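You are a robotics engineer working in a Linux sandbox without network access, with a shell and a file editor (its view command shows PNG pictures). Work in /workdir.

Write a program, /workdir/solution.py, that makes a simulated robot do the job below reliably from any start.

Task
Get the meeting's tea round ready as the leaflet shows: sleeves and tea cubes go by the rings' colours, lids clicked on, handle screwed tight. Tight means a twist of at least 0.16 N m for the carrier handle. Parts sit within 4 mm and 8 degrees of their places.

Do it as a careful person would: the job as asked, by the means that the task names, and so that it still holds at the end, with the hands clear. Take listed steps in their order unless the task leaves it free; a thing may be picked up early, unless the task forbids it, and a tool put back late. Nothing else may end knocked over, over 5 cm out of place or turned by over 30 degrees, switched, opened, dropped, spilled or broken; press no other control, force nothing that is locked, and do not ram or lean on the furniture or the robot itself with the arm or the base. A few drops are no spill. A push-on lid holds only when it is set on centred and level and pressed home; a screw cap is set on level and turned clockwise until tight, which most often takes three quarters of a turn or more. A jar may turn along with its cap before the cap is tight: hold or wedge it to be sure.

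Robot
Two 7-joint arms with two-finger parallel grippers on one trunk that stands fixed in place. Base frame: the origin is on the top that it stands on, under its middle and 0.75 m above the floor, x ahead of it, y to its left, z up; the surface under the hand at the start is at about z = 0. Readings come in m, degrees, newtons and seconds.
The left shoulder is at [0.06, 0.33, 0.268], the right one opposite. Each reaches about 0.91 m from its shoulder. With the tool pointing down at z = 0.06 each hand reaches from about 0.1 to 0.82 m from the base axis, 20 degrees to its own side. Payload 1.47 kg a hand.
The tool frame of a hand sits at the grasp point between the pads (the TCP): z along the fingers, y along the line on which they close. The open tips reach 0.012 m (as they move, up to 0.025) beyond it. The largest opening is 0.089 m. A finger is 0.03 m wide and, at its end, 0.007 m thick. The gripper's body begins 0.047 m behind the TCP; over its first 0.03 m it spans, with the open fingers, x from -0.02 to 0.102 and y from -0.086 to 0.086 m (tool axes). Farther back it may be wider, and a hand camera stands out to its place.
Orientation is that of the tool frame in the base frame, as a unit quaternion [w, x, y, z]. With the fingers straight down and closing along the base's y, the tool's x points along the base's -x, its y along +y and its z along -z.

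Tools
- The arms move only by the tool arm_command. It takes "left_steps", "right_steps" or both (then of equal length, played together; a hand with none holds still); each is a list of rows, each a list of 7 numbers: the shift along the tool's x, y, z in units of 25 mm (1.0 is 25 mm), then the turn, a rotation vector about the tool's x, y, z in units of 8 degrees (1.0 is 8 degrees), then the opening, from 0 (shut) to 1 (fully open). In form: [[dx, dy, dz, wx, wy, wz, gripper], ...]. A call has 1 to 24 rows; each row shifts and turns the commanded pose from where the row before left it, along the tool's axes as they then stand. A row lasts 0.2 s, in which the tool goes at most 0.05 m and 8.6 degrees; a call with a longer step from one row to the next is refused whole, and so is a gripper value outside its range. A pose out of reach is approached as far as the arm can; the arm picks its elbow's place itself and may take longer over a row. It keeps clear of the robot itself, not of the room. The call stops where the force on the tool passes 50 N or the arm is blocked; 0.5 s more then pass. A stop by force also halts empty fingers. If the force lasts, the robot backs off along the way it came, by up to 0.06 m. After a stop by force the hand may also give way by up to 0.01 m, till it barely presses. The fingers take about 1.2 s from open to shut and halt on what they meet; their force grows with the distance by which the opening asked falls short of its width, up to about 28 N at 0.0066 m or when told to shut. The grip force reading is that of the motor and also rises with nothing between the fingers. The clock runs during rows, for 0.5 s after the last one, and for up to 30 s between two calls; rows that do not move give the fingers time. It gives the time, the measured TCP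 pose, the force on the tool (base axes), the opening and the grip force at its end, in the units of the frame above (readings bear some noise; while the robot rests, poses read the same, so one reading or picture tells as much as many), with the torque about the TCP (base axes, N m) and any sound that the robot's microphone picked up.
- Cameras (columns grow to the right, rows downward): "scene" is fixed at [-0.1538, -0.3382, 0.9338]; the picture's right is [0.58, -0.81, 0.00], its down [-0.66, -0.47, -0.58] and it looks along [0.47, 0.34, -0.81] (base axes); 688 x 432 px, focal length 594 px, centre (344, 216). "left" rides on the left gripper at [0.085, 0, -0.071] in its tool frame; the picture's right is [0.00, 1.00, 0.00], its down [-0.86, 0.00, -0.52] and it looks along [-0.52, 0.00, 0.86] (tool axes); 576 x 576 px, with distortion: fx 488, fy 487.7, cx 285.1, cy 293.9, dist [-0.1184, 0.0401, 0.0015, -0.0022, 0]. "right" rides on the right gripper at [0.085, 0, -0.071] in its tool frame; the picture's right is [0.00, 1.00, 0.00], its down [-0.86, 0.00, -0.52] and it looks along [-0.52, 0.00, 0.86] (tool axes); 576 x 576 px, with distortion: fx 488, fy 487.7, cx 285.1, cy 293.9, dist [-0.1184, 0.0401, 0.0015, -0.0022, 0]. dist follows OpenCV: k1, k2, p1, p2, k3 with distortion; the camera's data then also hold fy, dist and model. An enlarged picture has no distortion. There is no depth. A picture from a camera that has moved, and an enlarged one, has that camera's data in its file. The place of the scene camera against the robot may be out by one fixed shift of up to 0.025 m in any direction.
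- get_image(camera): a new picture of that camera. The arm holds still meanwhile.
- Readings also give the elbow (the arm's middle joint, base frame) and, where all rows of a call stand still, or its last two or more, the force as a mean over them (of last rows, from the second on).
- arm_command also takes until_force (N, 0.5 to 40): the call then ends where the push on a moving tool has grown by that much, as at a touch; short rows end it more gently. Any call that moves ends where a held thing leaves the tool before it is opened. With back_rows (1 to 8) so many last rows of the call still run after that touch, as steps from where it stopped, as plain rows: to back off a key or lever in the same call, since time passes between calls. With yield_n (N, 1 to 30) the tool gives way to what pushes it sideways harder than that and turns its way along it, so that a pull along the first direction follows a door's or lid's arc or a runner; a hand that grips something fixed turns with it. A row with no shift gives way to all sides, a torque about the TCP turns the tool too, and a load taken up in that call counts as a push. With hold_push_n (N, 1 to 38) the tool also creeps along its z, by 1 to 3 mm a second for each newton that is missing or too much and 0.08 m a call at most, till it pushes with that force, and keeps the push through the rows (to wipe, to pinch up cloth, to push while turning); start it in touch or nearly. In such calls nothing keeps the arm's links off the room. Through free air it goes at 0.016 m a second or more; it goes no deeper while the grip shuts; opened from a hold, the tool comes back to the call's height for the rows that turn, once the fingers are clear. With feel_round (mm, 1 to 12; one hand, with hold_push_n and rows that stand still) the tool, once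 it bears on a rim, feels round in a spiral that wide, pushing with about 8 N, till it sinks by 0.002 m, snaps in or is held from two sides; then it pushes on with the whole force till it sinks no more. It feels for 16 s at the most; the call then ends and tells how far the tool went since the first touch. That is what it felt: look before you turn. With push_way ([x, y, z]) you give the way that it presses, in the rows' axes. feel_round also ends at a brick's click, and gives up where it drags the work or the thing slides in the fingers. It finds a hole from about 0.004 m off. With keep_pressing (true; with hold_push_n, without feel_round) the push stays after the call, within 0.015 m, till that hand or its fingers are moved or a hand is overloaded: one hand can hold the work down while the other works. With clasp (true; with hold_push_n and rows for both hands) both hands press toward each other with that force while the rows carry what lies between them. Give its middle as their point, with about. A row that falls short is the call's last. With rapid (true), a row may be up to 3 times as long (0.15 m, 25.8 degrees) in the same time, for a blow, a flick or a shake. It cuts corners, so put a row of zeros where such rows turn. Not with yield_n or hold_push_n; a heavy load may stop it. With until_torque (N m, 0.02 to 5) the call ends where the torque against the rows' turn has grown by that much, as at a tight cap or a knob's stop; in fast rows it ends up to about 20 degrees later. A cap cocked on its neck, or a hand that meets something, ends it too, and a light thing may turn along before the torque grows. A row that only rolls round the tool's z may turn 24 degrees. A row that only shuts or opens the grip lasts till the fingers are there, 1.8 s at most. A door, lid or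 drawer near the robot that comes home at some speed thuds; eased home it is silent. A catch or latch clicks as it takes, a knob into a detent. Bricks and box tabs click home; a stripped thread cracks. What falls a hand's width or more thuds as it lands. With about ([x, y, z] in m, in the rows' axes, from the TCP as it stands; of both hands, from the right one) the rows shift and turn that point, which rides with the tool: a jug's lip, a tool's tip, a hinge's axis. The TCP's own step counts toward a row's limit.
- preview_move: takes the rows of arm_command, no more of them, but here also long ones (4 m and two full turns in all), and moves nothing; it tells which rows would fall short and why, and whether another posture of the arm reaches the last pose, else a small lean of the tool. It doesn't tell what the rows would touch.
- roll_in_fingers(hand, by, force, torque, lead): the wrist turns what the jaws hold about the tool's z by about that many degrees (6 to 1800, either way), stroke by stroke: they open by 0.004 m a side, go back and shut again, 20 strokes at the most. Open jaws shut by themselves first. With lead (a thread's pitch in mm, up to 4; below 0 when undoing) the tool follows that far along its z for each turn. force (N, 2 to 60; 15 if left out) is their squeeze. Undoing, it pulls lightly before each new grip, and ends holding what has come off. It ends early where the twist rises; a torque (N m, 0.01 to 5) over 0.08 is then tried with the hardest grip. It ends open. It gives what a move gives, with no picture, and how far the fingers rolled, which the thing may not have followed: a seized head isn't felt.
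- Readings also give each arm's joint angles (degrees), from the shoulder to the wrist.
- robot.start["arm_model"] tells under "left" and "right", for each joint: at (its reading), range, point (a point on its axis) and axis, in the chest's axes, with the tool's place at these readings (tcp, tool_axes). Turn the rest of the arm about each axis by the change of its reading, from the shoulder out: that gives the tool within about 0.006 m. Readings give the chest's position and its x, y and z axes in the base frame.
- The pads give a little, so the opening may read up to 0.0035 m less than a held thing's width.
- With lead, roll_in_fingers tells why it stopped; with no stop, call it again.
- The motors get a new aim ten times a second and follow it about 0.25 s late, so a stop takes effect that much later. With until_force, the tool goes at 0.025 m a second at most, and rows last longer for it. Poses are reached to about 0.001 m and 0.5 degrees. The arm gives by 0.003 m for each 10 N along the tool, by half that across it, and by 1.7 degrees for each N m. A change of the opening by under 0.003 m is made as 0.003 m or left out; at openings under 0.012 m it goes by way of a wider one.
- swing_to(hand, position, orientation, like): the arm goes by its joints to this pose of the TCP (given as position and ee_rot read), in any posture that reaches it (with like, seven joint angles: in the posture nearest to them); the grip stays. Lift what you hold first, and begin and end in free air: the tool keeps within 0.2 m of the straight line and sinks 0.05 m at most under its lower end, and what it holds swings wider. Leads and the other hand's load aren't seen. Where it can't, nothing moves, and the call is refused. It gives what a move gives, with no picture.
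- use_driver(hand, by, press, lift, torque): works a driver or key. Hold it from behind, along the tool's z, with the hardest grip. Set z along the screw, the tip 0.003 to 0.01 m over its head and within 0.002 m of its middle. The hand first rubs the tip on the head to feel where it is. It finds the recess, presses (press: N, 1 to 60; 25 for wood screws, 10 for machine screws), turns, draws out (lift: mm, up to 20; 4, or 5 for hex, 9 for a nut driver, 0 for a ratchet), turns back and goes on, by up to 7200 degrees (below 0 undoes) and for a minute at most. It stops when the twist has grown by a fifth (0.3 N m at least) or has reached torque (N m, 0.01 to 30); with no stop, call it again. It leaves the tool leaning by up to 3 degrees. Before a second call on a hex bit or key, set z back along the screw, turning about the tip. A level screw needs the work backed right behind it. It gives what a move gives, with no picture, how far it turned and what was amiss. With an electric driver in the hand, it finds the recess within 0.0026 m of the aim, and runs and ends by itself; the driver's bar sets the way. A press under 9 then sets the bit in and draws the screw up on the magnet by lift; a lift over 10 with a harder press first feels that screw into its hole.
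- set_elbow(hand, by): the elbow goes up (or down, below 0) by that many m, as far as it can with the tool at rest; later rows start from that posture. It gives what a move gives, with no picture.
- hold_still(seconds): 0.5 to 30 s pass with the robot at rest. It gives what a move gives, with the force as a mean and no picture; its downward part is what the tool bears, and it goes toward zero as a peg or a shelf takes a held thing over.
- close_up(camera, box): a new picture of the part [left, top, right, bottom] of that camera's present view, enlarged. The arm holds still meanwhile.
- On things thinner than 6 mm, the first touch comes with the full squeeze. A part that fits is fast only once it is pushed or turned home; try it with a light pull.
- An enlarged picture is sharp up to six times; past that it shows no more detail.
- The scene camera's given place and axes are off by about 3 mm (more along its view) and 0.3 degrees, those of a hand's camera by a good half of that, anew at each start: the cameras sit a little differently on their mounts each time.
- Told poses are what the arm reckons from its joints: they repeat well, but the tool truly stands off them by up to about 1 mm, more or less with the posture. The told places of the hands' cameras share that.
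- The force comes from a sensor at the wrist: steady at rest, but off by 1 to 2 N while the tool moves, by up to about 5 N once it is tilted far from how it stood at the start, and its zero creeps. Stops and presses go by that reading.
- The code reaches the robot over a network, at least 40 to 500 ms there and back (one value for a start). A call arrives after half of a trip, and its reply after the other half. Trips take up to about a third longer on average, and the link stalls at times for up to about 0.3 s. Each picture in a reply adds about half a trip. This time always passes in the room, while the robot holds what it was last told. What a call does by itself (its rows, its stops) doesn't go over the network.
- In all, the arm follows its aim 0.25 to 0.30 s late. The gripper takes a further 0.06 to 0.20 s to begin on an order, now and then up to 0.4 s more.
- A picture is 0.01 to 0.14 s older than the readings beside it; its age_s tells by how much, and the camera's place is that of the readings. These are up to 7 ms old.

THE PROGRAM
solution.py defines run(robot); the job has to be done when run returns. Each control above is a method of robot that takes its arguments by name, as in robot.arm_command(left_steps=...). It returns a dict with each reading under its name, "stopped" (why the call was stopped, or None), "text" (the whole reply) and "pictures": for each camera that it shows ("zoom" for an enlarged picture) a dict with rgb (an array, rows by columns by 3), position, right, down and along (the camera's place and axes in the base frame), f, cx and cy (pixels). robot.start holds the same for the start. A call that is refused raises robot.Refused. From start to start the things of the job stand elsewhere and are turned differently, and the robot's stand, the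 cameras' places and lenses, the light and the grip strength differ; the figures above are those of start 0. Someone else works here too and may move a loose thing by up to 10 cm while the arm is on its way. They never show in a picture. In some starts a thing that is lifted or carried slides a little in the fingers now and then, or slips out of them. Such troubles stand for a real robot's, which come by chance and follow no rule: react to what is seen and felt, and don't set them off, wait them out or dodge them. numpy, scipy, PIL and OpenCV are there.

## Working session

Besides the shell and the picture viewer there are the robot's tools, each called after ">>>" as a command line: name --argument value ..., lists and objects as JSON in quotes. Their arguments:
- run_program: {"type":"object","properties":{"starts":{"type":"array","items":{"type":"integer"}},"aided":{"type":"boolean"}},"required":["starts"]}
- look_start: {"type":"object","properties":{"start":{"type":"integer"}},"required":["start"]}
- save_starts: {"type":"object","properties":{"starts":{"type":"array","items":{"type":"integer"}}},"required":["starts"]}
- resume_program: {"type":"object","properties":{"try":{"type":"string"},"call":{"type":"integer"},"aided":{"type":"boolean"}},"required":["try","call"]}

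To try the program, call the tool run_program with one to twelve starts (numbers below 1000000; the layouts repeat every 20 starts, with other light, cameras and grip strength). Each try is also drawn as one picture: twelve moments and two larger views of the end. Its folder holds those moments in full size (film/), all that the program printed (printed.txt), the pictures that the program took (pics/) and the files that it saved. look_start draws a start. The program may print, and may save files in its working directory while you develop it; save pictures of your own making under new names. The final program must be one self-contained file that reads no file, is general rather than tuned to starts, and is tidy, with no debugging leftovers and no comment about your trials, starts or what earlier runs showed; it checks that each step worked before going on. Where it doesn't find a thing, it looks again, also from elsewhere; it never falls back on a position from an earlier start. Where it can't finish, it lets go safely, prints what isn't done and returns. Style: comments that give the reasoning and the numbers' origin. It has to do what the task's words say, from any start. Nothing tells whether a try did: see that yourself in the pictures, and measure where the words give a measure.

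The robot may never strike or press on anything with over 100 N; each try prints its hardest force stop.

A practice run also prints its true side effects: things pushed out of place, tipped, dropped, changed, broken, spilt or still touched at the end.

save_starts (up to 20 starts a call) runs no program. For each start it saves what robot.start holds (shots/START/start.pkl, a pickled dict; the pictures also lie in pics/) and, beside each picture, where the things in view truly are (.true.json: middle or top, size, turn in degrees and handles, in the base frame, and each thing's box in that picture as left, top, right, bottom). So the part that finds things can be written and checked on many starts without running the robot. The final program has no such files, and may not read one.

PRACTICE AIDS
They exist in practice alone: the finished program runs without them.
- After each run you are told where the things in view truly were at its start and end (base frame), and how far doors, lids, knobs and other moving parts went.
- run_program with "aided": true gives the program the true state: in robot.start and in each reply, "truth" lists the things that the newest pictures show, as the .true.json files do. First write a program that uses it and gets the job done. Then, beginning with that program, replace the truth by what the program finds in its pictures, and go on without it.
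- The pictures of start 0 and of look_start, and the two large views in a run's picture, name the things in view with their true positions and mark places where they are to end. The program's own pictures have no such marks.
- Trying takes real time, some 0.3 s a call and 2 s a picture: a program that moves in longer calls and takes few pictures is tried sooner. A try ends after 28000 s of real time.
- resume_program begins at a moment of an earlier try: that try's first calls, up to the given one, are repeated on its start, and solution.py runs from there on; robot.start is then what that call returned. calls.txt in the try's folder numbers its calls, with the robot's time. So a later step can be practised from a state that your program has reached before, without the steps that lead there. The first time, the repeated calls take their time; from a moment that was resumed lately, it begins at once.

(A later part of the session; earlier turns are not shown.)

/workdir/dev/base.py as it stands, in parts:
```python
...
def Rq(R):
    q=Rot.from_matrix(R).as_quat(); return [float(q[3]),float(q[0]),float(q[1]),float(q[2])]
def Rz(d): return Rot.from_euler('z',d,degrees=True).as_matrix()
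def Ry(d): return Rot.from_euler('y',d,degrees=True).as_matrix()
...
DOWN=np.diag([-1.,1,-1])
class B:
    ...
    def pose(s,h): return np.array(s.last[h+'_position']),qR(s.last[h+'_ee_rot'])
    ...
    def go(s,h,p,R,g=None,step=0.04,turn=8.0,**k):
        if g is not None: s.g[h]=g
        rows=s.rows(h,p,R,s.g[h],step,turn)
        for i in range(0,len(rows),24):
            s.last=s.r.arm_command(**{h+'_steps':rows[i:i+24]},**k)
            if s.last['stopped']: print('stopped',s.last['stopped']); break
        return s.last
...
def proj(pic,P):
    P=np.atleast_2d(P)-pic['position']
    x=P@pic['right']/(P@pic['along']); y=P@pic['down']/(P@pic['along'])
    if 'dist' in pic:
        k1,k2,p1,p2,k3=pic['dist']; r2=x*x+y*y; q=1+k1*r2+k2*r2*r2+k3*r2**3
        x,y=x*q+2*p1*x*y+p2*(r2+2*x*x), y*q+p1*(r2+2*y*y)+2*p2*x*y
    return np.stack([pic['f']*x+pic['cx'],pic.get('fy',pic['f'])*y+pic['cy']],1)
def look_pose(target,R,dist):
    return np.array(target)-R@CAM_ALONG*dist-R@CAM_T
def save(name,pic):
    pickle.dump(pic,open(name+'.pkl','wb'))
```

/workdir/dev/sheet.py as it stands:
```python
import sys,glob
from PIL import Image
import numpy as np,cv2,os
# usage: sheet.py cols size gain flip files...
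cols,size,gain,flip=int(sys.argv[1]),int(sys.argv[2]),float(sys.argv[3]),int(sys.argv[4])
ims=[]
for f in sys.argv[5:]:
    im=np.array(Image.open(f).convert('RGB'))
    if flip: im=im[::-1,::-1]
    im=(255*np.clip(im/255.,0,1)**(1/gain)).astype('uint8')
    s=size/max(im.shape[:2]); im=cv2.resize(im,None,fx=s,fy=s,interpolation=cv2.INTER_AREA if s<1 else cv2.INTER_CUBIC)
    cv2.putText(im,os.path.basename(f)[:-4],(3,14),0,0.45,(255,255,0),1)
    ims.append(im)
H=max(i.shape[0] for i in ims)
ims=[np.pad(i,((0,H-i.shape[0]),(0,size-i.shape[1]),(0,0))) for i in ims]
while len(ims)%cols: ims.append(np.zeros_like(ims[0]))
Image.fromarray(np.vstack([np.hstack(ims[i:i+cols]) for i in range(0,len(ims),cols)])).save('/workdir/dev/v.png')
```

View /workdir/dev/v.png

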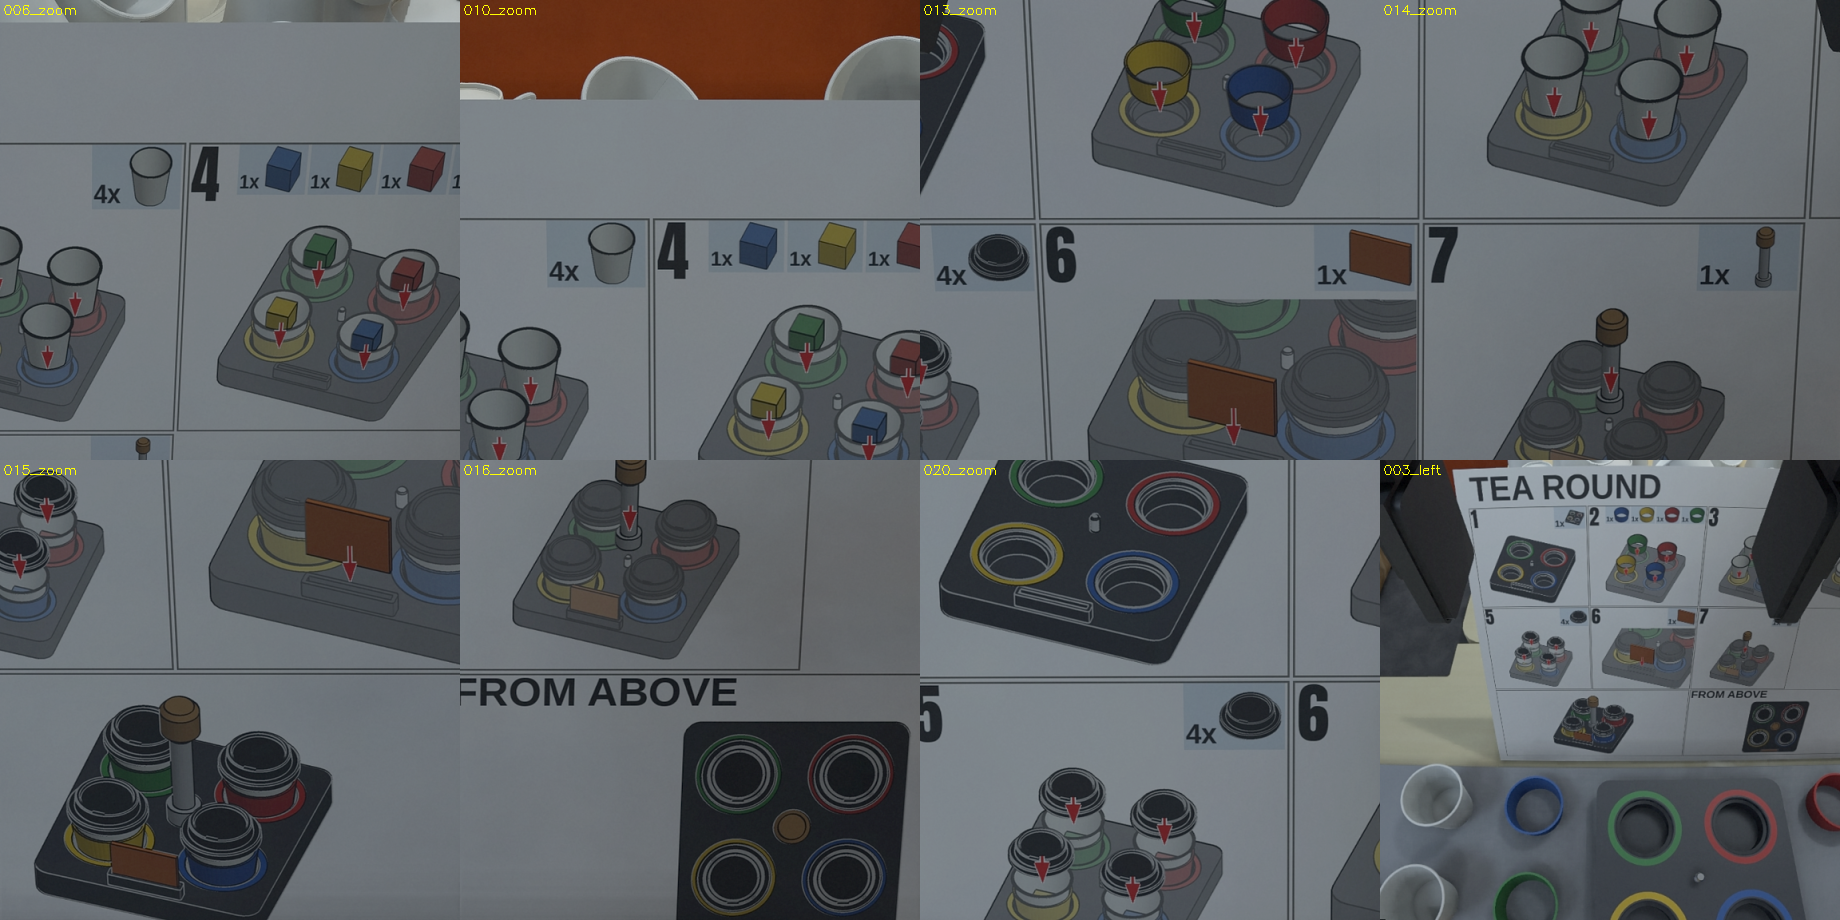

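```bash
cd /workdir; cat >> dev/base.py <<'E'
def zoom_at(robot,h,P,half):
    pic=robot.get_image(camera=h)['pictures'][h]
    u,v=proj(pic,P)[0]; d=(np.array(P)-pic['position'])@pic['along']; w=half*pic['f']/d
    box=[int(max(0,u-w)),int(max(0,v-w)),int(min(576,u+w)),int(min(576,v+w))]
    return robot.close_up(camera=h,box=box)['pictures']['zoom']
E
cat dev/base.py > solution.py; cat >> solution.py <<'E'
def run(robot):
    b=B(robot)
    def view(h,P,yaw,pitch,dist,half):
        R=Rz(yaw)@Ry(pitch)@DOWN
        p=look_pose(P,R,dist)
        r=b.go(h,p,R); robot.hold_still(seconds=0.5)
        print(h,np.round(p,3),np.round(np.array(r[h+'_position'])-p,4),r[h+'_joint angles'])
        zoom_at(robot,h,P,half)
    r=b.go('right',[0.35,-0.35,0.3],DOWN)
    view('left',[0.39,0.05,0.03],0,31,0.36,0.125)
    view('left',[0.39,0.05,0.03],0,-10,0.30,0.125)
    view('left',[0.31,0.05,0.03],0,-10,0.26,0.05)
    view('left',[0.222,0.10,0.03],0,31,0.26,0.05)
    view('left',[0.222,0.10,0.03],-70,0,0.26,0.05)
    view('left',[0.357,0.21,0.02],0,-20,0.26,0.05)
    view('left',[0.357,0.305,0.04],0,-20,0.27,0.05)
    view('left',[0.357,0.40,0.02],0,-20,0.26,0.05)
    view('left',[0.357,0.40,0.02],0,31,0.26,0.05)
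    b.go('left',[0.35,0.35,0.3],DOWN)
    view('right',[0.23,-0.03,0.02],0,31,0.28,0.08)
    view('right',[0.23,-0.03,0.02],60,0,0.28,0.08)
    view('right',[0.40,0.05,0.04],70,-15,0.28,0.08)
E
```

```text
(no output)
```

>>> run_program --starts '[9]' --aided true

```text
start 9: the program ran to its end; ended at 46 s after 50 calls; force stops 0; side effects: none; picture: runs/005_start9/film.png
truly, at the start (base frame, m): green cup sleeve middle [0.357, 0.21, 0.022], turned -90.0 degrees; small tea cup middle [0.452, 0.305, 0.038], turned -90.0 degrees; green tea cube middle [0.181, -0.191, 0.017], turned -133.0 degrees; red cup sleeve middle [0.452, -0.11, 0.022], turned -90.0 degrees; small tea cup middle [0.452, -0.205, 0.038], turned -90.0 degrees; red tea cube middle [0.166, 0.219, 0.012], turned 23.0 degrees; yellow cup sleeve middle [0.32, -0.154, 0.022], turned 114.0 degrees; small tea cup middle [0.357, 0.305, 0.038], turned -90.0 degrees; yellow tea cube middle [0.255, 0.251, 0.02], turned -154.0 degrees; blue cup sleeve middle [0.452, 0.21, 0.022], turned -90.0 degrees; small tea cup middle [0.256, -0.34, 0.038], turned 41.0 degrees; blue tea cube middle [0.244, -0.089, 0.02], turned -87.0 degrees; room card middle [0.222, 0.1, 0.031], turned -90.0 degrees; cup lid middle [0.469, 0.461, 0.015], turned -87.0 degrees; cup lid middle [0.488, -0.3, 0.017], turned -165.0 degrees; cup lid middle [0.357, 0.4, 0.017], turned -90.0 degrees
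truly, at the end (base frame, m): green cup sleeve middle [0.357, 0.21, 0.022], turned -90.0 degrees; small tea cup middle [0.452, 0.305, 0.038], turned -90.0 degrees; green tea cube middle [0.181, -0.191, 0.017], turned -133.0 degrees; red cup sleeve middle [0.452, -0.11, 0.022], turned -90.0 degrees; small tea cup middle [0.452, -0.205, 0.038], turned -90.0 degrees; red tea cube middle [0.166, 0.219, 0.012], turned 23.0 degrees; yellow cup sleeve middle [0.32, -0.154, 0.022], turned 114.0 degrees; small tea cup middle [0.357, 0.305, 0.038], turned -90.0 degrees; yellow tea cube middle [0.255, 0.251, 0.02], turned -154.0 degrees; blue cup sleeve middle [0.452, 0.21, 0.022], turned -90.0 degrees; small tea cup middle [0.256, -0.34, 0.038], turned 41.0 degrees; blue tea cube middle [0.244, -0.089, 0.02], turned -87.0 degrees; room card middle [0.222, 0.1, 0.031], turned -90.0 degrees; cup lid middle [0.469, 0.461, 0.015], turned -87.0 degrees; cup lid middle [0.488, -0.3, 0.017], turned -165.0 degrees; cup lid middle [0.357, 0.4, 0.017], turned -90.0 degrees
left [0.425 0.05  0.285] [ 0.     -0.0005 -0.0007] [70.1, 29.5, -56.3, 80.7, 32.0, 112.5, -164.7]
left [0.289 0.05  0.201] [-0.0006  0.0004  0.0009] [91.4, -28.6, -33.5, 145.2, -28.7, 57.4, -104.1]
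left [0.235 0.05  0.171] [-0.0001  0.0006  0.0003] [93.2, -30.8, -29.3, 152.7, -29.4, 54.4, -95.7]
left [0.258 0.1   0.185] [-0.0001 -0.0003  0.    ] [105.8, -23.9, -64.9, 135.1, 0.4, 77.6, -133.3]
left [0.205 0.146 0.182] [0.0002 0.0003 0.0002] [97.1, -62.4, -39.1, 160.9, -35.1, 77.8, -165.1]
left [0.259 0.21  0.146] [ 0.0003 -0.0005  0.0001] [62.9, -71.5, -25.5, 179.1, -44.9, 64.0, -110.1]
left [0.251 0.305 0.172] [ 0.0012 -0.014  -0.0036] [53.8, -105.4, -30.9, 181.0, -46.9, 92.5, -128.2]
left [0.259 0.4   0.146] [-0.0069 -0.1079  0.0227] [53.8, -105.4, -30.9, 181.0, -46.9, 92.6, -128.3]
left [0.393 0.4   0.175] [-0.0001 -0.001   0.    ] [96.3, -57.3, -83.6, 116.1, -41.2, 107.8, -146.8]
right [ 0.266 -0.03   0.195] [-0.0006 -0.0003 -0.0005] [94.1, -0.8, -51.2, 123.7, 19.9, 81.1, -144.2]
right [ 0.2   -0.082  0.189] [ 0.0009 -0.0004  0.0001] [95.1, -41.9, -32.0, 154.2, -22.7, 64.5, -160.0]
right [ 0.365 -0.045  0.187] [0.0006 0.0006 0.0003] [115.1, -47.0, -69.0, 140.9, -48.9, 53.5, -173.5]
```

```bash
cd /workdir; python3 dev/sheet.py 4 480 1.6 1 runs/005_start9/pics/*zoom.png
```

```text
(no output)
```

View /workdir/dev/v.png

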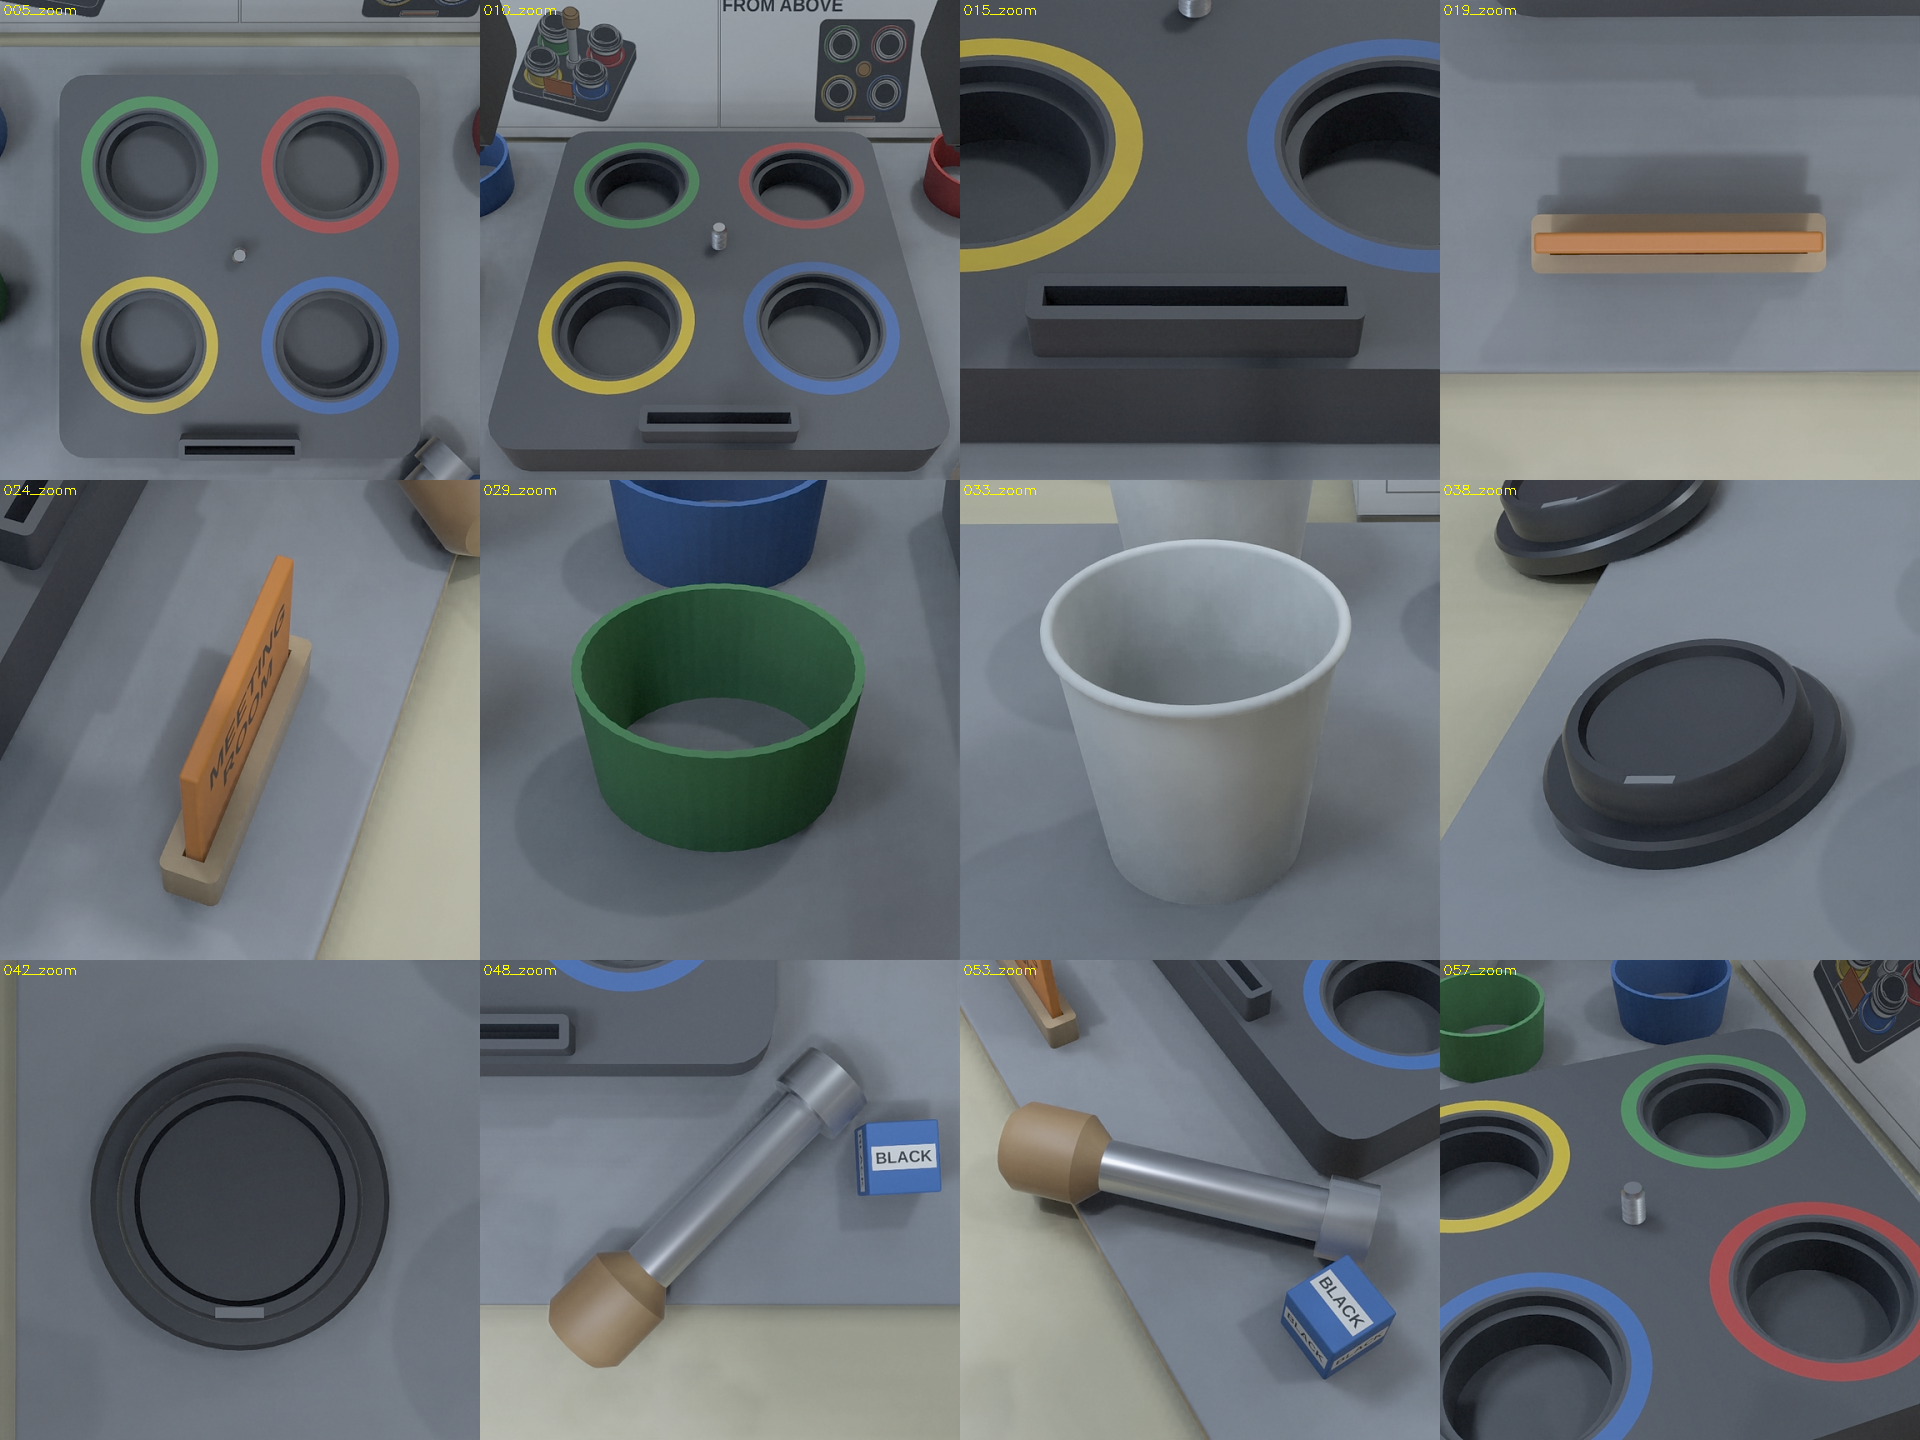

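```bash
cd /workdir; cat > dev/u.py <<'E'
import json,numpy as np,cv2,sys,glob,pickle,os
from PIL import Image
sys.path.insert(0,'/workdir/dev')
from base import *
np.set_printoptions(precision=4,suppress=True,linewidth=170)
def load(path):
    if path.endswith('.png'): path=path[:-4]
    d=json.load(open(path+'.json'))
    p={k:(np.array(v,float) if isinstance(v,list) else v) for k,v in d.items()}
    p['rgb']=np.array(Image.open(path+'.png').convert('RGB')); return p
def ray(pic,u,v):
    x=(u-pic['cx'])/pic['f']; y=(v-pic['cy'])/pic.get('fy',pic['f'])
    if 'dist' in pic:
        x,y=cv2.undistortPoints(np.array([[[x,y]]],float),np.eye(3),np.array(pic['dist']))[0,0]
    d=pic['along']+x*pic['right']+y*pic['down']; return d/np.linalg.norm(d)
def atz(pic,u,v,z):
    d=ray(pic,u,v); return pic['position']+d*(z-pic['position'][2])/d[2]
def tri(obs):
    A=np.zeros((3,3));b=np.zeros(3)
    for pic,u,v in obs:
        d=ray(pic,u,v);M=np.eye(3)-np.outer(d,d);A+=M;b+=M@pic['position']
    return np.linalg.solve(A,b)
def gam(im,g=1.6): return (255*(im/255.)**(1/g)).astype('uint8')
def show(ims,cols=None,size=None,name='/workdir/dev/v.png'):
    if size: ims=[cv2.resize(i,None,fx=size/max(i.shape[:2]),fy=size/max(i.shape[:2]),interpolation=cv2.INTER_AREA if size<max(i.shape[:2]) else cv2.INTER_CUBIC) for i in ims]
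    ims=[np.dstack([i]*3) if i.ndim==2 else i for i in ims]
    H=max(i.shape[0] for i in ims);W=max(i.shape[1] for i in ims);cols=cols or len(ims)
    ims=[np.pad(i,((0,H-i.shape[0]),(0,W-i.shape[1]),(0,0))) for i in ims]
    while len(ims)%cols: ims.append(np.zeros_like(ims[0]))
    Image.fromarray(np.vstack([np.hstack(ims[i:i+cols]) for i in range(0,len(ims),cols)])).save(name)
E
cat > dev/m1.py <<'E'
from u import *
Z=sorted(glob.glob('runs/005_start9/pics/*zoom.png')); P=[load(z) for z in Z]
def o(i,X,Y):
    # sheet coords -> picture coords
    x=X-(i%4)*480;y=Y-(i//4)*480;H,W=P[i]['rgb'].shape[:2];s=max(H,W)/480
    return (P[i],W-1-((x+.5)*s-.5),H-1-((y+.5)*s-.5))
print('stud top',tri([o(0,239.5,256),o(1,720,227),o(11,1633,1189)]))
print('stud base',atz(*o(1,719,246),0.03))
for n,a,b in [('green',(149,165),(636,183)),('yellow',(149,345),(617,324))]:
    print(n,tri([o(0,*a),o(1,*b)]))
print('slot corner',tri([o(0,185,446),o(1,648,412),o(2,1044,286)]),tri([o(0,294,446),o(1,790,412),o(2,1347,286)]))
for z in (0.040,0.042,0.044):
    print(z,[atz(*o(2,*p),z) for p in [(1044,286),(1347,286),(1043,305),(1350,305)]])
for z in (0.028,0.030,0.032,0.034):
  print(z,'ring',[atz(*o(0,*p),z) for p in [(81,165),(218,165),(149,96),(149,233)]])
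  print('  ', [atz(*o(1,*p),z) for p in [(636,143),(636,228),(617,262),(617,394),(719,450)]])
print('carrier',[atz(*o(0,*p),0.032) for p in [(59,250),(420,250),(240,74),(120,458)]])
print('front bottom',atz(*o(2,1200,443),0.008),'top',atz(*o(2,1200,369),0.032))
print('knob',tri([o(9,575,1340),o(10,1003,1147)]),tri([o(9,648,1268),o(10,1104,1165)]),tri([o(9,805,1107),o(10,1325,1214)]))
E
PYTHONPATH=dev python3 dev/m1.py
```

```text
Traceback (most recent call last):
  File "/workdir/dev/m1.py", line 1, in <module>
    from u import *
  File "/workdir/dev/u.py", line 1, in <module>
    import json,numpy as np,cv2,sys,glob,pickle,os
ModuleNotFoundError: No module named 'cv2'
```

```bash
cd /workdir; echo $PYTHONPATH; python3 dev/m1.py
```

```text
stud top [0.382  0.0497 0.0491]
stud base [0.3846 0.05   0.03  ]
green [0.4288 0.0982 0.0344]
yellow [0.3331 0.0979 0.0336]
slot corner [0.2837 0.0781 0.047 ] [0.2839 0.022  0.047 ]
0.04 [array([0.2891, 0.0797, 0.04  ]), array([0.2893, 0.0211, 0.04  ]), array([0.2844, 0.0795, 0.04  ]), array([0.2846, 0.0209, 0.04  ])]
0.042 [array([0.2874, 0.0794, 0.042 ]), array([0.2876, 0.0214, 0.042 ]), array([0.2828, 0.0792, 0.042 ]), array([0.283 , 0.0212, 0.042 ])]
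0.044 [array([0.2858, 0.0791, 0.044 ]), array([0.286 , 0.0217, 0.044 ]), array([0.2813, 0.0789, 0.044 ]), array([0.2815, 0.0215, 0.044 ])]
0.028 ring [array([0.4295, 0.1356, 0.028 ]), array([0.4296, 0.0615, 0.028 ]), array([0.4669, 0.0989, 0.028 ]), array([0.3928, 0.0987, 0.028 ])]
   [array([0.473 , 0.1035, 0.028 ]), array([0.3992, 0.0962, 0.028 ]), array([0.375 , 0.1039, 0.028 ]), array([0.3006, 0.0949, 0.028 ]), array([0.2762, 0.0499, 0.028 ])]
0.03 ring [array([0.4293, 0.1351, 0.03  ]), array([0.4294, 0.0614, 0.03  ]), array([0.4665, 0.0986, 0.03  ]), array([0.3928, 0.0984, 0.03  ])]
   [array([0.4706, 0.1031, 0.03  ]), array([0.3974, 0.0958, 0.03  ]), array([0.3734, 0.1034, 0.03  ]), array([0.2997, 0.0945, 0.03  ]), array([0.2755, 0.0499, 0.03  ])]
0.032 ring [array([0.4291, 0.1346, 0.032 ]), array([0.4292, 0.0613, 0.032 ]), array([0.4661, 0.0983, 0.032 ]), array([0.3927, 0.0982, 0.032 ])]
   [array([0.4681, 0.1026, 0.032 ]), array([0.3956, 0.0954, 0.032 ]), array([0.3718, 0.1029, 0.032 ]), array([0.2987, 0.0941, 0.032 ]), array([0.2747, 0.0499, 0.032 ])]
0.034 ring [array([0.4289, 0.1342, 0.034 ]), array([0.4289, 0.0613, 0.034 ]), array([0.4656, 0.098 , 0.034 ]), array([0.3927, 0.0979, 0.034 ])]
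   [array([0.4657, 0.1021, 0.034 ]), array([0.3938, 0.095 , 0.034 ]), array([0.3702, 0.1025, 0.034 ]), array([0.2978, 0.0937, 0.034 ]), array([0.274 , 0.0499, 0.034 ])]
carrier [array([0.3836, 0.1463, 0.032 ]), array([ 0.3838, -0.0466,  0.032 ]), array([0.4779, 0.0496, 0.032 ]), array([0.2726, 0.1134, 0.032 ])]
front bottom [0.2737 0.0493 0.008 ] top [0.2753 0.0495 0.032 ]
knob [0.1811 0.0188 0.0244] [ 0.2066 -0.0065  0.027 ] [ 0.2607 -0.0591  0.0257]
```

```bash
cd /workdir; cat > dev/m2.py <<'E'
from u import *
from scipy.ndimage import map_coordinates,maximum_filter
from scipy.optimize import minimize
Z=sorted(glob.glob('runs/005_start9/pics/*zoom.png')); P=[load(z) for z in Z]
def grads(p):
    im=cv2.GaussianBlur(np.sqrt(p['rgb'].astype('f4')),(0,0),0.9)
    return cv2.Sobel(im,cv2.CV_32F,1,0),cv2.Sobel(im,cv2.CV_32F,0,1)
for p in P: p['g']=grads(p)
def score(p,c,z,r,a0,a1):
    a=np.radians(np.linspace(a0,a1,120)); X=np.stack([c[0]+r*np.cos(a),c[1]+r*np.sin(a),z+0*a],1)
    uv=proj(p,X); t=np.gradient(uv,axis=0); n=np.stack([t[:,1],-t[:,0]],1); n/=np.linalg.norm(n,axis=1)[:,None]
    m=uv.astype('f4')[None]
    gx=cv2.remap(p['g'][0],m,None,cv2.INTER_LINEAR)[0];gy=cv2.remap(p['g'][1],m,None,cv2.INTER_LINEAR)[0]
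    g=np.linalg.norm(gx*n[:,:1]+gy*n[:,1:],axis=1)
    return np.mean(np.sqrt(g))
def hough(name,p,c,zs,rs,a0,a1,n=8):
    S=np.array([[score(p,c,z,r,a0,a1) for r in rs] for z in zs])
    pk=np.argwhere((S==maximum_filter(S,7)))
    pk=sorted(pk,key=lambda k:-S[tuple(k)])[:n]
    print(name,[(round(float(zs[i]*1000),1),round(float(rs[j]*1000),1),round(float(S[i,j]),1)) for i,j in pk])
def centre(p,c,z,r):
    o=minimize(lambda x:-score(p,x[:2]/1000,z,x[2]/1000,0,360),[c[0]*1000,c[1]*1000,r*1000],method='Nelder-Mead',options=dict(initial_simplex=np.array([c[0]*1000,c[1]*1000,r*1000])+np.vstack([np.zeros(3),np.eye(3)*.5])))
    print('centre',o.x,-o.fun); return o.x[:2]/1000
c=centre(P[1],[0.334,0.098],0.034,0.0365)
hough('well far',P[1],c,np.arange(0.006,0.037,0.0002),np.arange(0.02,0.039,0.0002),-80,80,10)
c=centre(P[0],[0.334,0.098],0.034,0.0365)
hough('well top',P[0],c,np.array([0.034]),np.arange(0.02,0.039,0.0001),0,360,10)
c=centre(P[5],[0.357,0.21],0.036,0.030)
hough('sleeve near',P[5],c,np.arange(0.004,0.04,0.0002),np.arange(0.02,0.034,0.0002),100,260)
hough('sleeve far',P[5],c,np.arange(0.004,0.04,0.0002),np.arange(0.02,0.034,0.0002),-70,70)
c=centre(P[6],[0.357,0.305],0.067,0.031)
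hough('cup near',P[6],c,np.arange(0.004,0.072,0.0002),np.arange(0.018,0.034,0.0002),105,255)
hough('cup far',P[6],c,np.arange(0.05,0.072,0.0002),np.arange(0.018,0.034,0.0002),-80,80)
c=centre(P[8],[0.357,0.4],0.013,0.0335)
hough('lid top',P[8],c,np.array([0.025]),np.arange(0.018,0.036,0.0001),0,360)
c=centre(P[7],[0.357,0.4],0.025,0.0255)
hough('lid near',P[7],c,np.arange(0.004,0.03,0.0002),np.arange(0.018,0.036,0.0002),130,290,10)
E
python3 dev/m2.py
```

```text
centre [334.3457  98.2004  36.5275] 4.356577677003198
well far [(33.6, 30.6, 4.3), (34.2, 36.4, 4.3), (27.8, 24.4, 3.5), (32.6, 28.0, 3.3), (29.0, 30.6, 3.1), (27.0, 28.4, 2.9), (11.6, 24.6, 2.7), (20.8, 37.0, 2.6), (25.0, 37.0, 2.6), (33.8, 23.6, 2.5)]
centre [333.3043  97.8708  36.4877] 4.242294418818471
well top [(34.0, 36.5, 4.2), (34.0, 30.4, 4.2), (34.0, 28.9, 3.0), (34.0, 27.8, 2.2), (34.0, 23.1, 2.0), (34.0, 24.5, 1.9), (34.0, 26.4, 1.6), (34.0, 20.0, 1.2), (34.0, 20.4, 1.2)]
centre [356.0497 210.319   28.4318] 2.131594935430977
sleeve near [(35.2, 29.8, 3.5), (7.2, 26.2, 3.1), (35.2, 27.8, 3.1), (32.4, 26.8, 2.2), (26.6, 20.0, 1.7), (38.4, 31.4, 1.5), (29.8, 21.8, 1.2), (28.0, 29.0, 1.1)]
sleeve far [(35.0, 27.8, 3.8), (35.2, 29.6, 3.0), (38.4, 24.8, 2.7), (7.6, 24.0, 2.6), (32.4, 31.6, 2.4), (25.2, 33.8, 0.7), (14.2, 33.0, 0.7), (4.8, 21.0, 0.7)]
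centre [356.0184 304.7271  29.351 ] 3.169574598703334
cup near [(66.2, 28.4, 3.7), (68.2, 30.8, 2.7), (65.8, 30.8, 2.2), (63.0, 28.0, 2.0), (61.6, 26.2, 2.0), (59.2, 23.2, 1.9), (56.0, 19.2, 1.8), (55.0, 18.0, 1.8)]
cup far [(66.4, 30.2, 4.2), (66.2, 28.2, 2.1), (64.0, 31.8, 2.1), (56.2, 33.6, 0.7), (52.4, 32.8, 0.6), (54.6, 31.0, 0.6), (55.4, 30.8, 0.6), (53.4, 30.0, 0.6)]
centre [356.5742 399.9185  32.2547] 3.875912277221966
lid top [(25.0, 21.7, 4.0), (25.0, 20.6, 3.9), (25.0, 30.8, 3.9), (25.0, 24.3, 2.4), (25.0, 29.7, 2.2), (25.0, 24.9, 2.0), (25.0, 32.3, 1.0), (25.0, 27.7, 0.7)]
centre [356.471  399.7715  26.1457] 1.0871621789166794
lid near [(6.4, 32.6, 3.8), (23.4, 24.6, 2.1), (12.0, 32.4, 2.1), (13.4, 31.2, 1.8), (20.6, 21.6, 1.6), (14.8, 32.6, 1.6), (22.6, 21.4, 1.4), (13.2, 26.6, 1.4), (4.4, 24.8, 1.3), (8.2, 26.0, 1.3)]
```

```bash
cd /workdir; cat >> dev/base.py <<'E'
def rodr(ax,a):
    x,y,z=ax; K=np.array([[0,-z,y],[z,0,-x],[-y,x,0]]); return np.eye(3)+np.sin(a)*K+(1-np.cos(a))*K@K
class Kin:
    def __init__(s,start,h):
        m=start['arm_model'][h]; c=np.array(start['chest position']); A=np.array(start['chest axes']).T
        s.at=np.array(m['at']); s.lim=np.array(m['range']); s.pt=np.array(m['point'])@A.T+c
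        s.ax=np.array(m['axis'])@A.T; s.ax/=np.linalg.norm(s.ax,axis=1)[:,None]
        s.p0=A@np.array(m['tcp'])+c; s.R0=Rot.from_matrix(A@np.array(m['tool_axes']).T).as_matrix()
    def fk(s,q):
        R=np.eye(3);t=np.zeros(3);P=[];X=[]
        for i in range(7):
            P.append(R@s.pt[i]+t);X.append(R@s.ax[i])
            Ri=rodr(s.ax[i],np.radians(q[i]-s.at[i])); t=t+R@(s.pt[i]-Ri@s.pt[i]); R=R@Ri
        return R@s.p0+t,R@s.R0,np.array(P),np.array(X)
    def ik(s,p,R,q,it=60,m=4):
        q=np.array(q,float)
        for _ in range(it):
            pp,RR,P,X=s.fk(q); e=np.r_[p-pp,0.25*Rot.from_matrix(R@RR.T).as_rotvec()]
            if np.linalg.norm(e)<2e-4: return q
            J=np.vstack([np.cross(X,pp-P).T,0.25*X.T])
            for k in range(3):
                d=np.degrees(J.T@np.linalg.solve(J@J.T+1e-4*np.eye(6),e)); d*=min(1,20/np.abs(d).max())
                bad=((q+d<s.lim[:,0]+m)&(q<=s.lim[:,0]+m+1e-6))|((q+d>s.lim[:,1]-m)&(q>=s.lim[:,1]-m-1e-6))
                if not bad.any(): break
                J[:,bad]=0
            q=np.clip(q+d,s.lim[:,0]+m,s.lim[:,1]-m)
        return None
E
cat > dev/k1.py <<'E'
from u import *
st=pickle.load(open('shots/0/start.pkl','rb'))
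rng=np.random.default_rng(0)
for h in('left','right'):
    k=Kin(st,h); p,R,P,X=k.fk(np.zeros(7)); print(h,p,R,P,X,sep='\n')
k=Kin(st,'left')
for r in (0.10,0.12,0.15,0.18,0.22):
  for z in (0.03,0.15):
    sol=[]
    for i in range(60):
        q=k.ik(np.array([0.06+r,0.33,z]),Rz(180)@DOWN,rng.uniform(k.lim[:,0],k.lim[:,1]))
        if q is not None:
            e=k.fk(q)[2][3]
            sol.append((np.round(q).astype(int).tolist(),np.round(e,2).tolist()))
    sol.sort(key=lambda s:-s[1][2])
    print(r,z,len(sol),*sol[:3])
E
python3 dev/k1.py
```

```text
left
[-0.0411  0.3301  1.1503]
[[-1.     -0.0001 -0.0001]
 [ 0.0001 -1.      0.    ]
 [-0.0001  0.      1.    ]]
[[ 0.06    0.3301  0.268 ]
 [ 0.06    0.3301  0.268 ]
 [ 0.0599  0.3301  0.561 ]
 [ 0.1125  0.33    0.561 ]
 [ 0.0349  0.3301  0.9034]
 [ 0.0349  0.3301  0.9034]
 [-0.0411  0.3301  1.0005]]
[[ 0.      0.     -1.    ]
 [ 0.0001  1.      0.    ]
 [ 0.0001 -0.     -1.    ]
 [ 0.      1.     -0.    ]
 [ 0.0001  0.     -1.    ]
 [ 0.0001  1.      0.    ]
 [ 0.0001 -0.     -1.    ]]
right
[-0.0412 -0.3299  1.1504]
[[-1.     -0.0002  0.    ]
 [ 0.0002 -1.     -0.    ]
 [ 0.     -0.      1.    ]]
[[ 0.0598 -0.3299  0.268 ]
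 [ 0.0598 -0.3299  0.268 ]
 [ 0.0599 -0.33    0.561 ]
 [ 0.1123 -0.3299  0.5611]
 [ 0.0347 -0.33    0.9036]
 [ 0.0347 -0.33    0.9036]
 [-0.0413 -0.3299  1.0006]]
[[ 0.      0.      1.    ]
 [ 0.0002  1.      0.    ]
 [ 0.     -0.      1.    ]
 [ 0.0002  1.      0.0001]
 [-0.     -0.0001  1.    ]
 [ 0.0002  1.      0.    ]
 [ 0.     -0.      1.    ]]
0.1 0.03 8 ([-19, -16, 13, 173, -171, -22, 165], [0.04, 0.31, 0.56]) ([31, -17, -21, 174, 165, -23, -155], [0.04, 0.37, 0.56]) ([39, -18, -26, 174, 160, -24, -147], [0.04, 0.38, 0.56])
0.1 0.15 6 ([-38, -46, 19, 166, -164, -59, 147], [-0.07, 0.21, 0.51]) ([110, 59, -149, 169, -151, -69, 117], [0.01, 0.11, 0.46]) ([84, -68, -35, 171, 146, -76, -101], [0.07, 0.59, 0.42])
0.12 0.03 9 ([-22, -12, 17, 169, -171, -22, 166], [0.06, 0.31, 0.57]) ([-53, -17, 39, 171, -154, -24, 141], [0.06, 0.27, 0.56]) ([-26, -12, 20, 169, -169, -22, 163], [0.06, 0.31, 0.56])
0.12 0.15 23 ([-21, -37, 12, 162, -171, -54, 163], [-0.06, 0.27, 0.53]) ([158, 37, -167, 162, -171, -55, 163], [-0.06, 0.27, 0.53]) ([-42, -41, 23, 163, -162, -57, 146], [-0.04, 0.21, 0.52])
0.15 0.03 9 ([115, 12, -126, 165, -156, -24, 147], [0.09, 0.29, 0.56]) ([69, -13, -57, 165, 152, -25, -141], [0.09, 0.38, 0.56]) ([101, 20, -118, 168, -140, -28, 124], [0.09, 0.25, 0.55])
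0.15 0.15 30 ([-25, -29, 17, 157, -170, -52, 163], [-0.02, 0.27, 0.55]) ([-45, -34, 29, 158, -160, -55, 148], [-0.01, 0.22, 0.54]) ([-118, 42, 142, 159, 151, -59, -133], [0.01, 0.49, 0.51])
0.18 0.03 14 ([85, -4, -81, 158, 170, -23, -167], [0.11, 0.35, 0.56]) ([-88, -8, 80, 158, -160, -24, 154], [0.11, 0.3, 0.56]) ([95, 4, -99, 158, -170, -23, 167], [0.11, 0.31, 0.56])
0.18 0.15 33 ([-25, -22, 18, 152, -171, -50, 167], [0.01, 0.29, 0.56]) ([-49, -28, 35, 153, -160, -53, 151], [0.02, 0.23, 0.55]) ([-101, 47, 129, 156, 141, -64, -122], [0.06, 0.52, 0.49])
0.22 0.03 29 ([-151, 27, 137, 177, -39, 29, 25], [-0.01, 0.41, 0.55]) ([120, -12, -112, 151, 155, -27, -150], [0.14, 0.37, 0.55]) ([-34, 7, 37, 150, 170, -25, -168], [0.14, 0.35, 0.55])
0.22 0.15 26 ([54, -19, -44, 145, 163, -51, -157], [0.05, 0.4, 0.56]) ([108, 28, -125, 146, -151, -55, 142], [0.07, 0.21, 0.54]) ([100, 35, -122, 147, -145, -58, 133], [0.08, 0.18, 0.52])/workdir/dev/base.py:68: RuntimeWarning: divide by zero encountered in scalar divide
  d=np.degrees(J.T@np.linalg.solve(J@J.T+1e-4*np.eye(6),e)); d*=min(1,20/np.abs(d).max())
```

```bash
cd /workdir; cat dev/base.py > solution.py; cat >> solution.py <<'E'
def run(robot):
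    b=B(robot); t0=time.time()
    def prev(h,p,R):
        p0,R0=b.pose(h); rv=Rot.from_matrix(R0.T@R).as_rotvec()
        up=np.array([p[0],p[1],0.2]); 
        rows=[[*map(float,R0.T@(up-p0)/0.025),*map(float,np.degrees(rv)/8),1.0],[*map(float,R.T@(np.array(p)-up)/0.025),0,0,0,1.0]]
        return robot.preview_move(**{h+'_steps':rows})
    r=prev('left',[0.178,0.365,0.06],Rz(170)@DOWN); print(r)
    for p in ([0.178,0.365,0.06],[0.164,0.309,0.02],[0.206,0.212,0.02],[0.247,0.338,0.02],[0.133,0.249,0.02]):
        for yaw in (-170,-120,-80,0,80,120,170):
            print(p,yaw,prev('left',p,Rz(yaw)@DOWN)['text'][:230].replace('\n',' '))
    print(time.time()-t0)
    # the grippers look at each other
    b.go('right',[0.35,-0.08,0.25],DOWN,g=0.3)
    r=robot.swing_to(hand='left',position=[0.33,0.12,0.25],orientation=Rq(Rz(-90)@Ry(-55)@DOWN)); b.last=r; print(r['text'])
    robot.get_image(camera='left')
    b.go('right',[0.35,-0.08,0.25],Rz(-60)@DOWN,g=0.3)
    b.go('right',[0.35,-0.08,0.25],Rz(-90)@DOWN,g=0.3)
    for g in (0.0,0.3,0.72,1.0):
        b.last=robot.arm_command(right_steps=[[0,0,0,0,0,0,g]]*6); print(g,b.last['right_width'])
        robot.get_image(camera='left')
    print(time.time()-t0)
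E
```

```text
(no output)
```

>>> run_program --starts '[9]' --aided true

```text
start 9: the program ran to its end; ended at 27 s after 49 calls; force stops 0; side effects: none; picture: runs/006_start9/film.png
truly, at the start (base frame, m): green cup sleeve middle [0.357, 0.21, 0.022], turned -90.0 degrees; small tea cup middle [0.452, 0.305, 0.038], turned -90.0 degrees; green tea cube middle [0.181, -0.191, 0.017], turned -133.0 degrees; red cup sleeve middle [0.452, -0.11, 0.022], turned -90.0 degrees; small tea cup middle [0.452, -0.205, 0.038], turned -90.0 degrees; red tea cube middle [0.166, 0.219, 0.012], turned 23.0 degrees; yellow cup sleeve middle [0.32, -0.154, 0.022], turned 114.0 degrees; small tea cup middle [0.357, 0.305, 0.038], turned -90.0 degrees; yellow tea cube middle [0.255, 0.251, 0.02], turned -154.0 degrees; blue cup sleeve middle [0.452, 0.21, 0.022], turned -90.0 degrees; small tea cup middle [0.256, -0.34, 0.038], turned 41.0 degrees; blue tea cube middle [0.244, -0.089, 0.02], turned -87.0 degrees; room card middle [0.222, 0.1, 0.031], turned -90.0 degrees; cup lid middle [0.469, 0.461, 0.015], turned -87.0 degrees; cup lid middle [0.488, -0.3, 0.017], turned -165.0 degrees; cup lid middle [0.357, 0.4, 0.017], turned -90.0 degrees
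truly, at the end (base frame, m): green cup sleeve middle [0.357, 0.21, 0.022], turned -90.0 degrees; green tea cube middle [0.181, -0.191, 0.017], turned -133.0 degrees; red cup sleeve middle [0.452, -0.11, 0.022], turned -90.0 degrees; small tea cup middle [0.452, -0.205, 0.038], turned -90.0 degrees; red tea cube middle [0.166, 0.219, 0.012], turned 23.0 degrees; yellow cup sleeve middle [0.32, -0.154, 0.022], turned 114.0 degrees; small tea cup middle [0.357, 0.305, 0.038], turned -90.0 degrees; yellow tea cube middle [0.255, 0.251, 0.02], turned -154.0 degrees; blue cup sleeve middle [0.452, 0.21, 0.022], turned -90.0 degrees; small tea cup middle [0.256, -0.34, 0.038], turned 41.0 degrees; blue tea cube middle [0.244, -0.089, 0.02], turned -87.0 degrees; room card middle [0.222, 0.1, 0.031], turned -90.0 degrees; cup lid middle [0.469, 0.461, 0.015], turned -87.0 degrees; cup lid middle [0.488, -0.3, 0.017], turned -165.0 degrees; cup lid middle [0.357, 0.4, 0.017], turned -90.0 degrees; cup lid middle [0.362, -0.256, 0.017], turned -108.0 degrees
and 6.0 degrees; another posture of the arm reaches the last pose)
[0.247, 0.338, 0.02] 0 every row is in reach
[0.247, 0.338, 0.02] 80 every row is in reach
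[0.247, 0.338, 0.02] 120 every row is in reach
[0.247, 0.338, 0.02] 170 every row is in reach
[0.133, 0.249, 0.02] -170 left hand would fall short: row 1, 2 (row 1: joint 2, 7 at its end (1 is at the shoulder); short by 0.131 m and 66.0 degrees; no clear posture reaches the last pose from here)
[0.133, 0.249, 0.02] -120 left hand would fall short: row 1, 2 (row 1: the arm would meet the robot's body; short by 0.061 m and 21.0 degrees; no clear posture reaches the last pose from here)
[0.133, 0.249, 0.02] -80 left hand would fall short: row 1, 2 (row 1: the arm would meet the robot's body; short by 0.046 m and 11.0 degrees; no clear posture reaches the last pose from here; it does with the tool turned by [17.0, 25.0, 0.0] degrees about
[0.133, 0.249, 0.02] 0 left hand would fall short: row 1, 2 (row 1: the arm would meet the robot's body; short by 0.04 m and 0.0 degrees; no clear posture reaches the last pose from here)
[0.133, 0.249, 0.02] 80 left hand would fall short: row 1, 2 (row 1: the arm would meet the robot's body; short by 0.069 m and 16.0 degrees; no clear posture reaches the last pose from here)
[0.133, 0.249, 0.02] 120 left hand would fall short: row 1, 2 (row 1: the arm would meet the robot's body; short by 0.02 m and 7.0 degrees; no clear posture reaches the last pose from here; it does with the tool turned by [4.0, 14.0, 0.0] degrees about th
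[0.133, 0.249, 0.02] 170 left hand would fall short: row 1, 2 (row 1: the arm would meet the robot's body; short by 0.012 m and 6.0 degrees; no clear posture reaches the last pose from here)
16.678423166275024
clock: 12.2
left_position: [0.3301, 0.1199, 0.2495]
left_ee_rot: [0.326, 0.626, 0.629, -0.326]
left_force: [1.5, 0.9, -1.6]
left_moment: [-0.35, 0.16, -0.24]
left_width: 0.0888
left_gripper_force: 0.1
left_joint angles: [-3.3, -35.9, 8.9, 157.7, 65.7, 71.7, 63.5]
left_elbow: [-0.0691, 0.314, 0.536]
right_position: [0.3496, -0.0804, 0.2501]
right_ee_rot: [0.0, 0.0, 1.0, 0.0]
right_force: [0.0, 0.0, 0.0]
right_moment: [0.0, 0.0, 0.01]
right_width: 0.0266
right_gripper_force: 0.1
right_joint angles: [86.2, -23.6, -39.9, 130.8, -16.0, 68.5, -125.3]
right_elbow: [0.0879, -0.413, 0.553]
chest position: [0.0001, 0.0001, 0.2679]
chest axes: [[1.0, 0.0, 0.0], [0.0, 1.0, 0.0], [0.0, 0.0, 1.0]]
0.0 0.0
0.3 0.0266
0.72 0.064
1.0 0.0888
37.54433298110962
```

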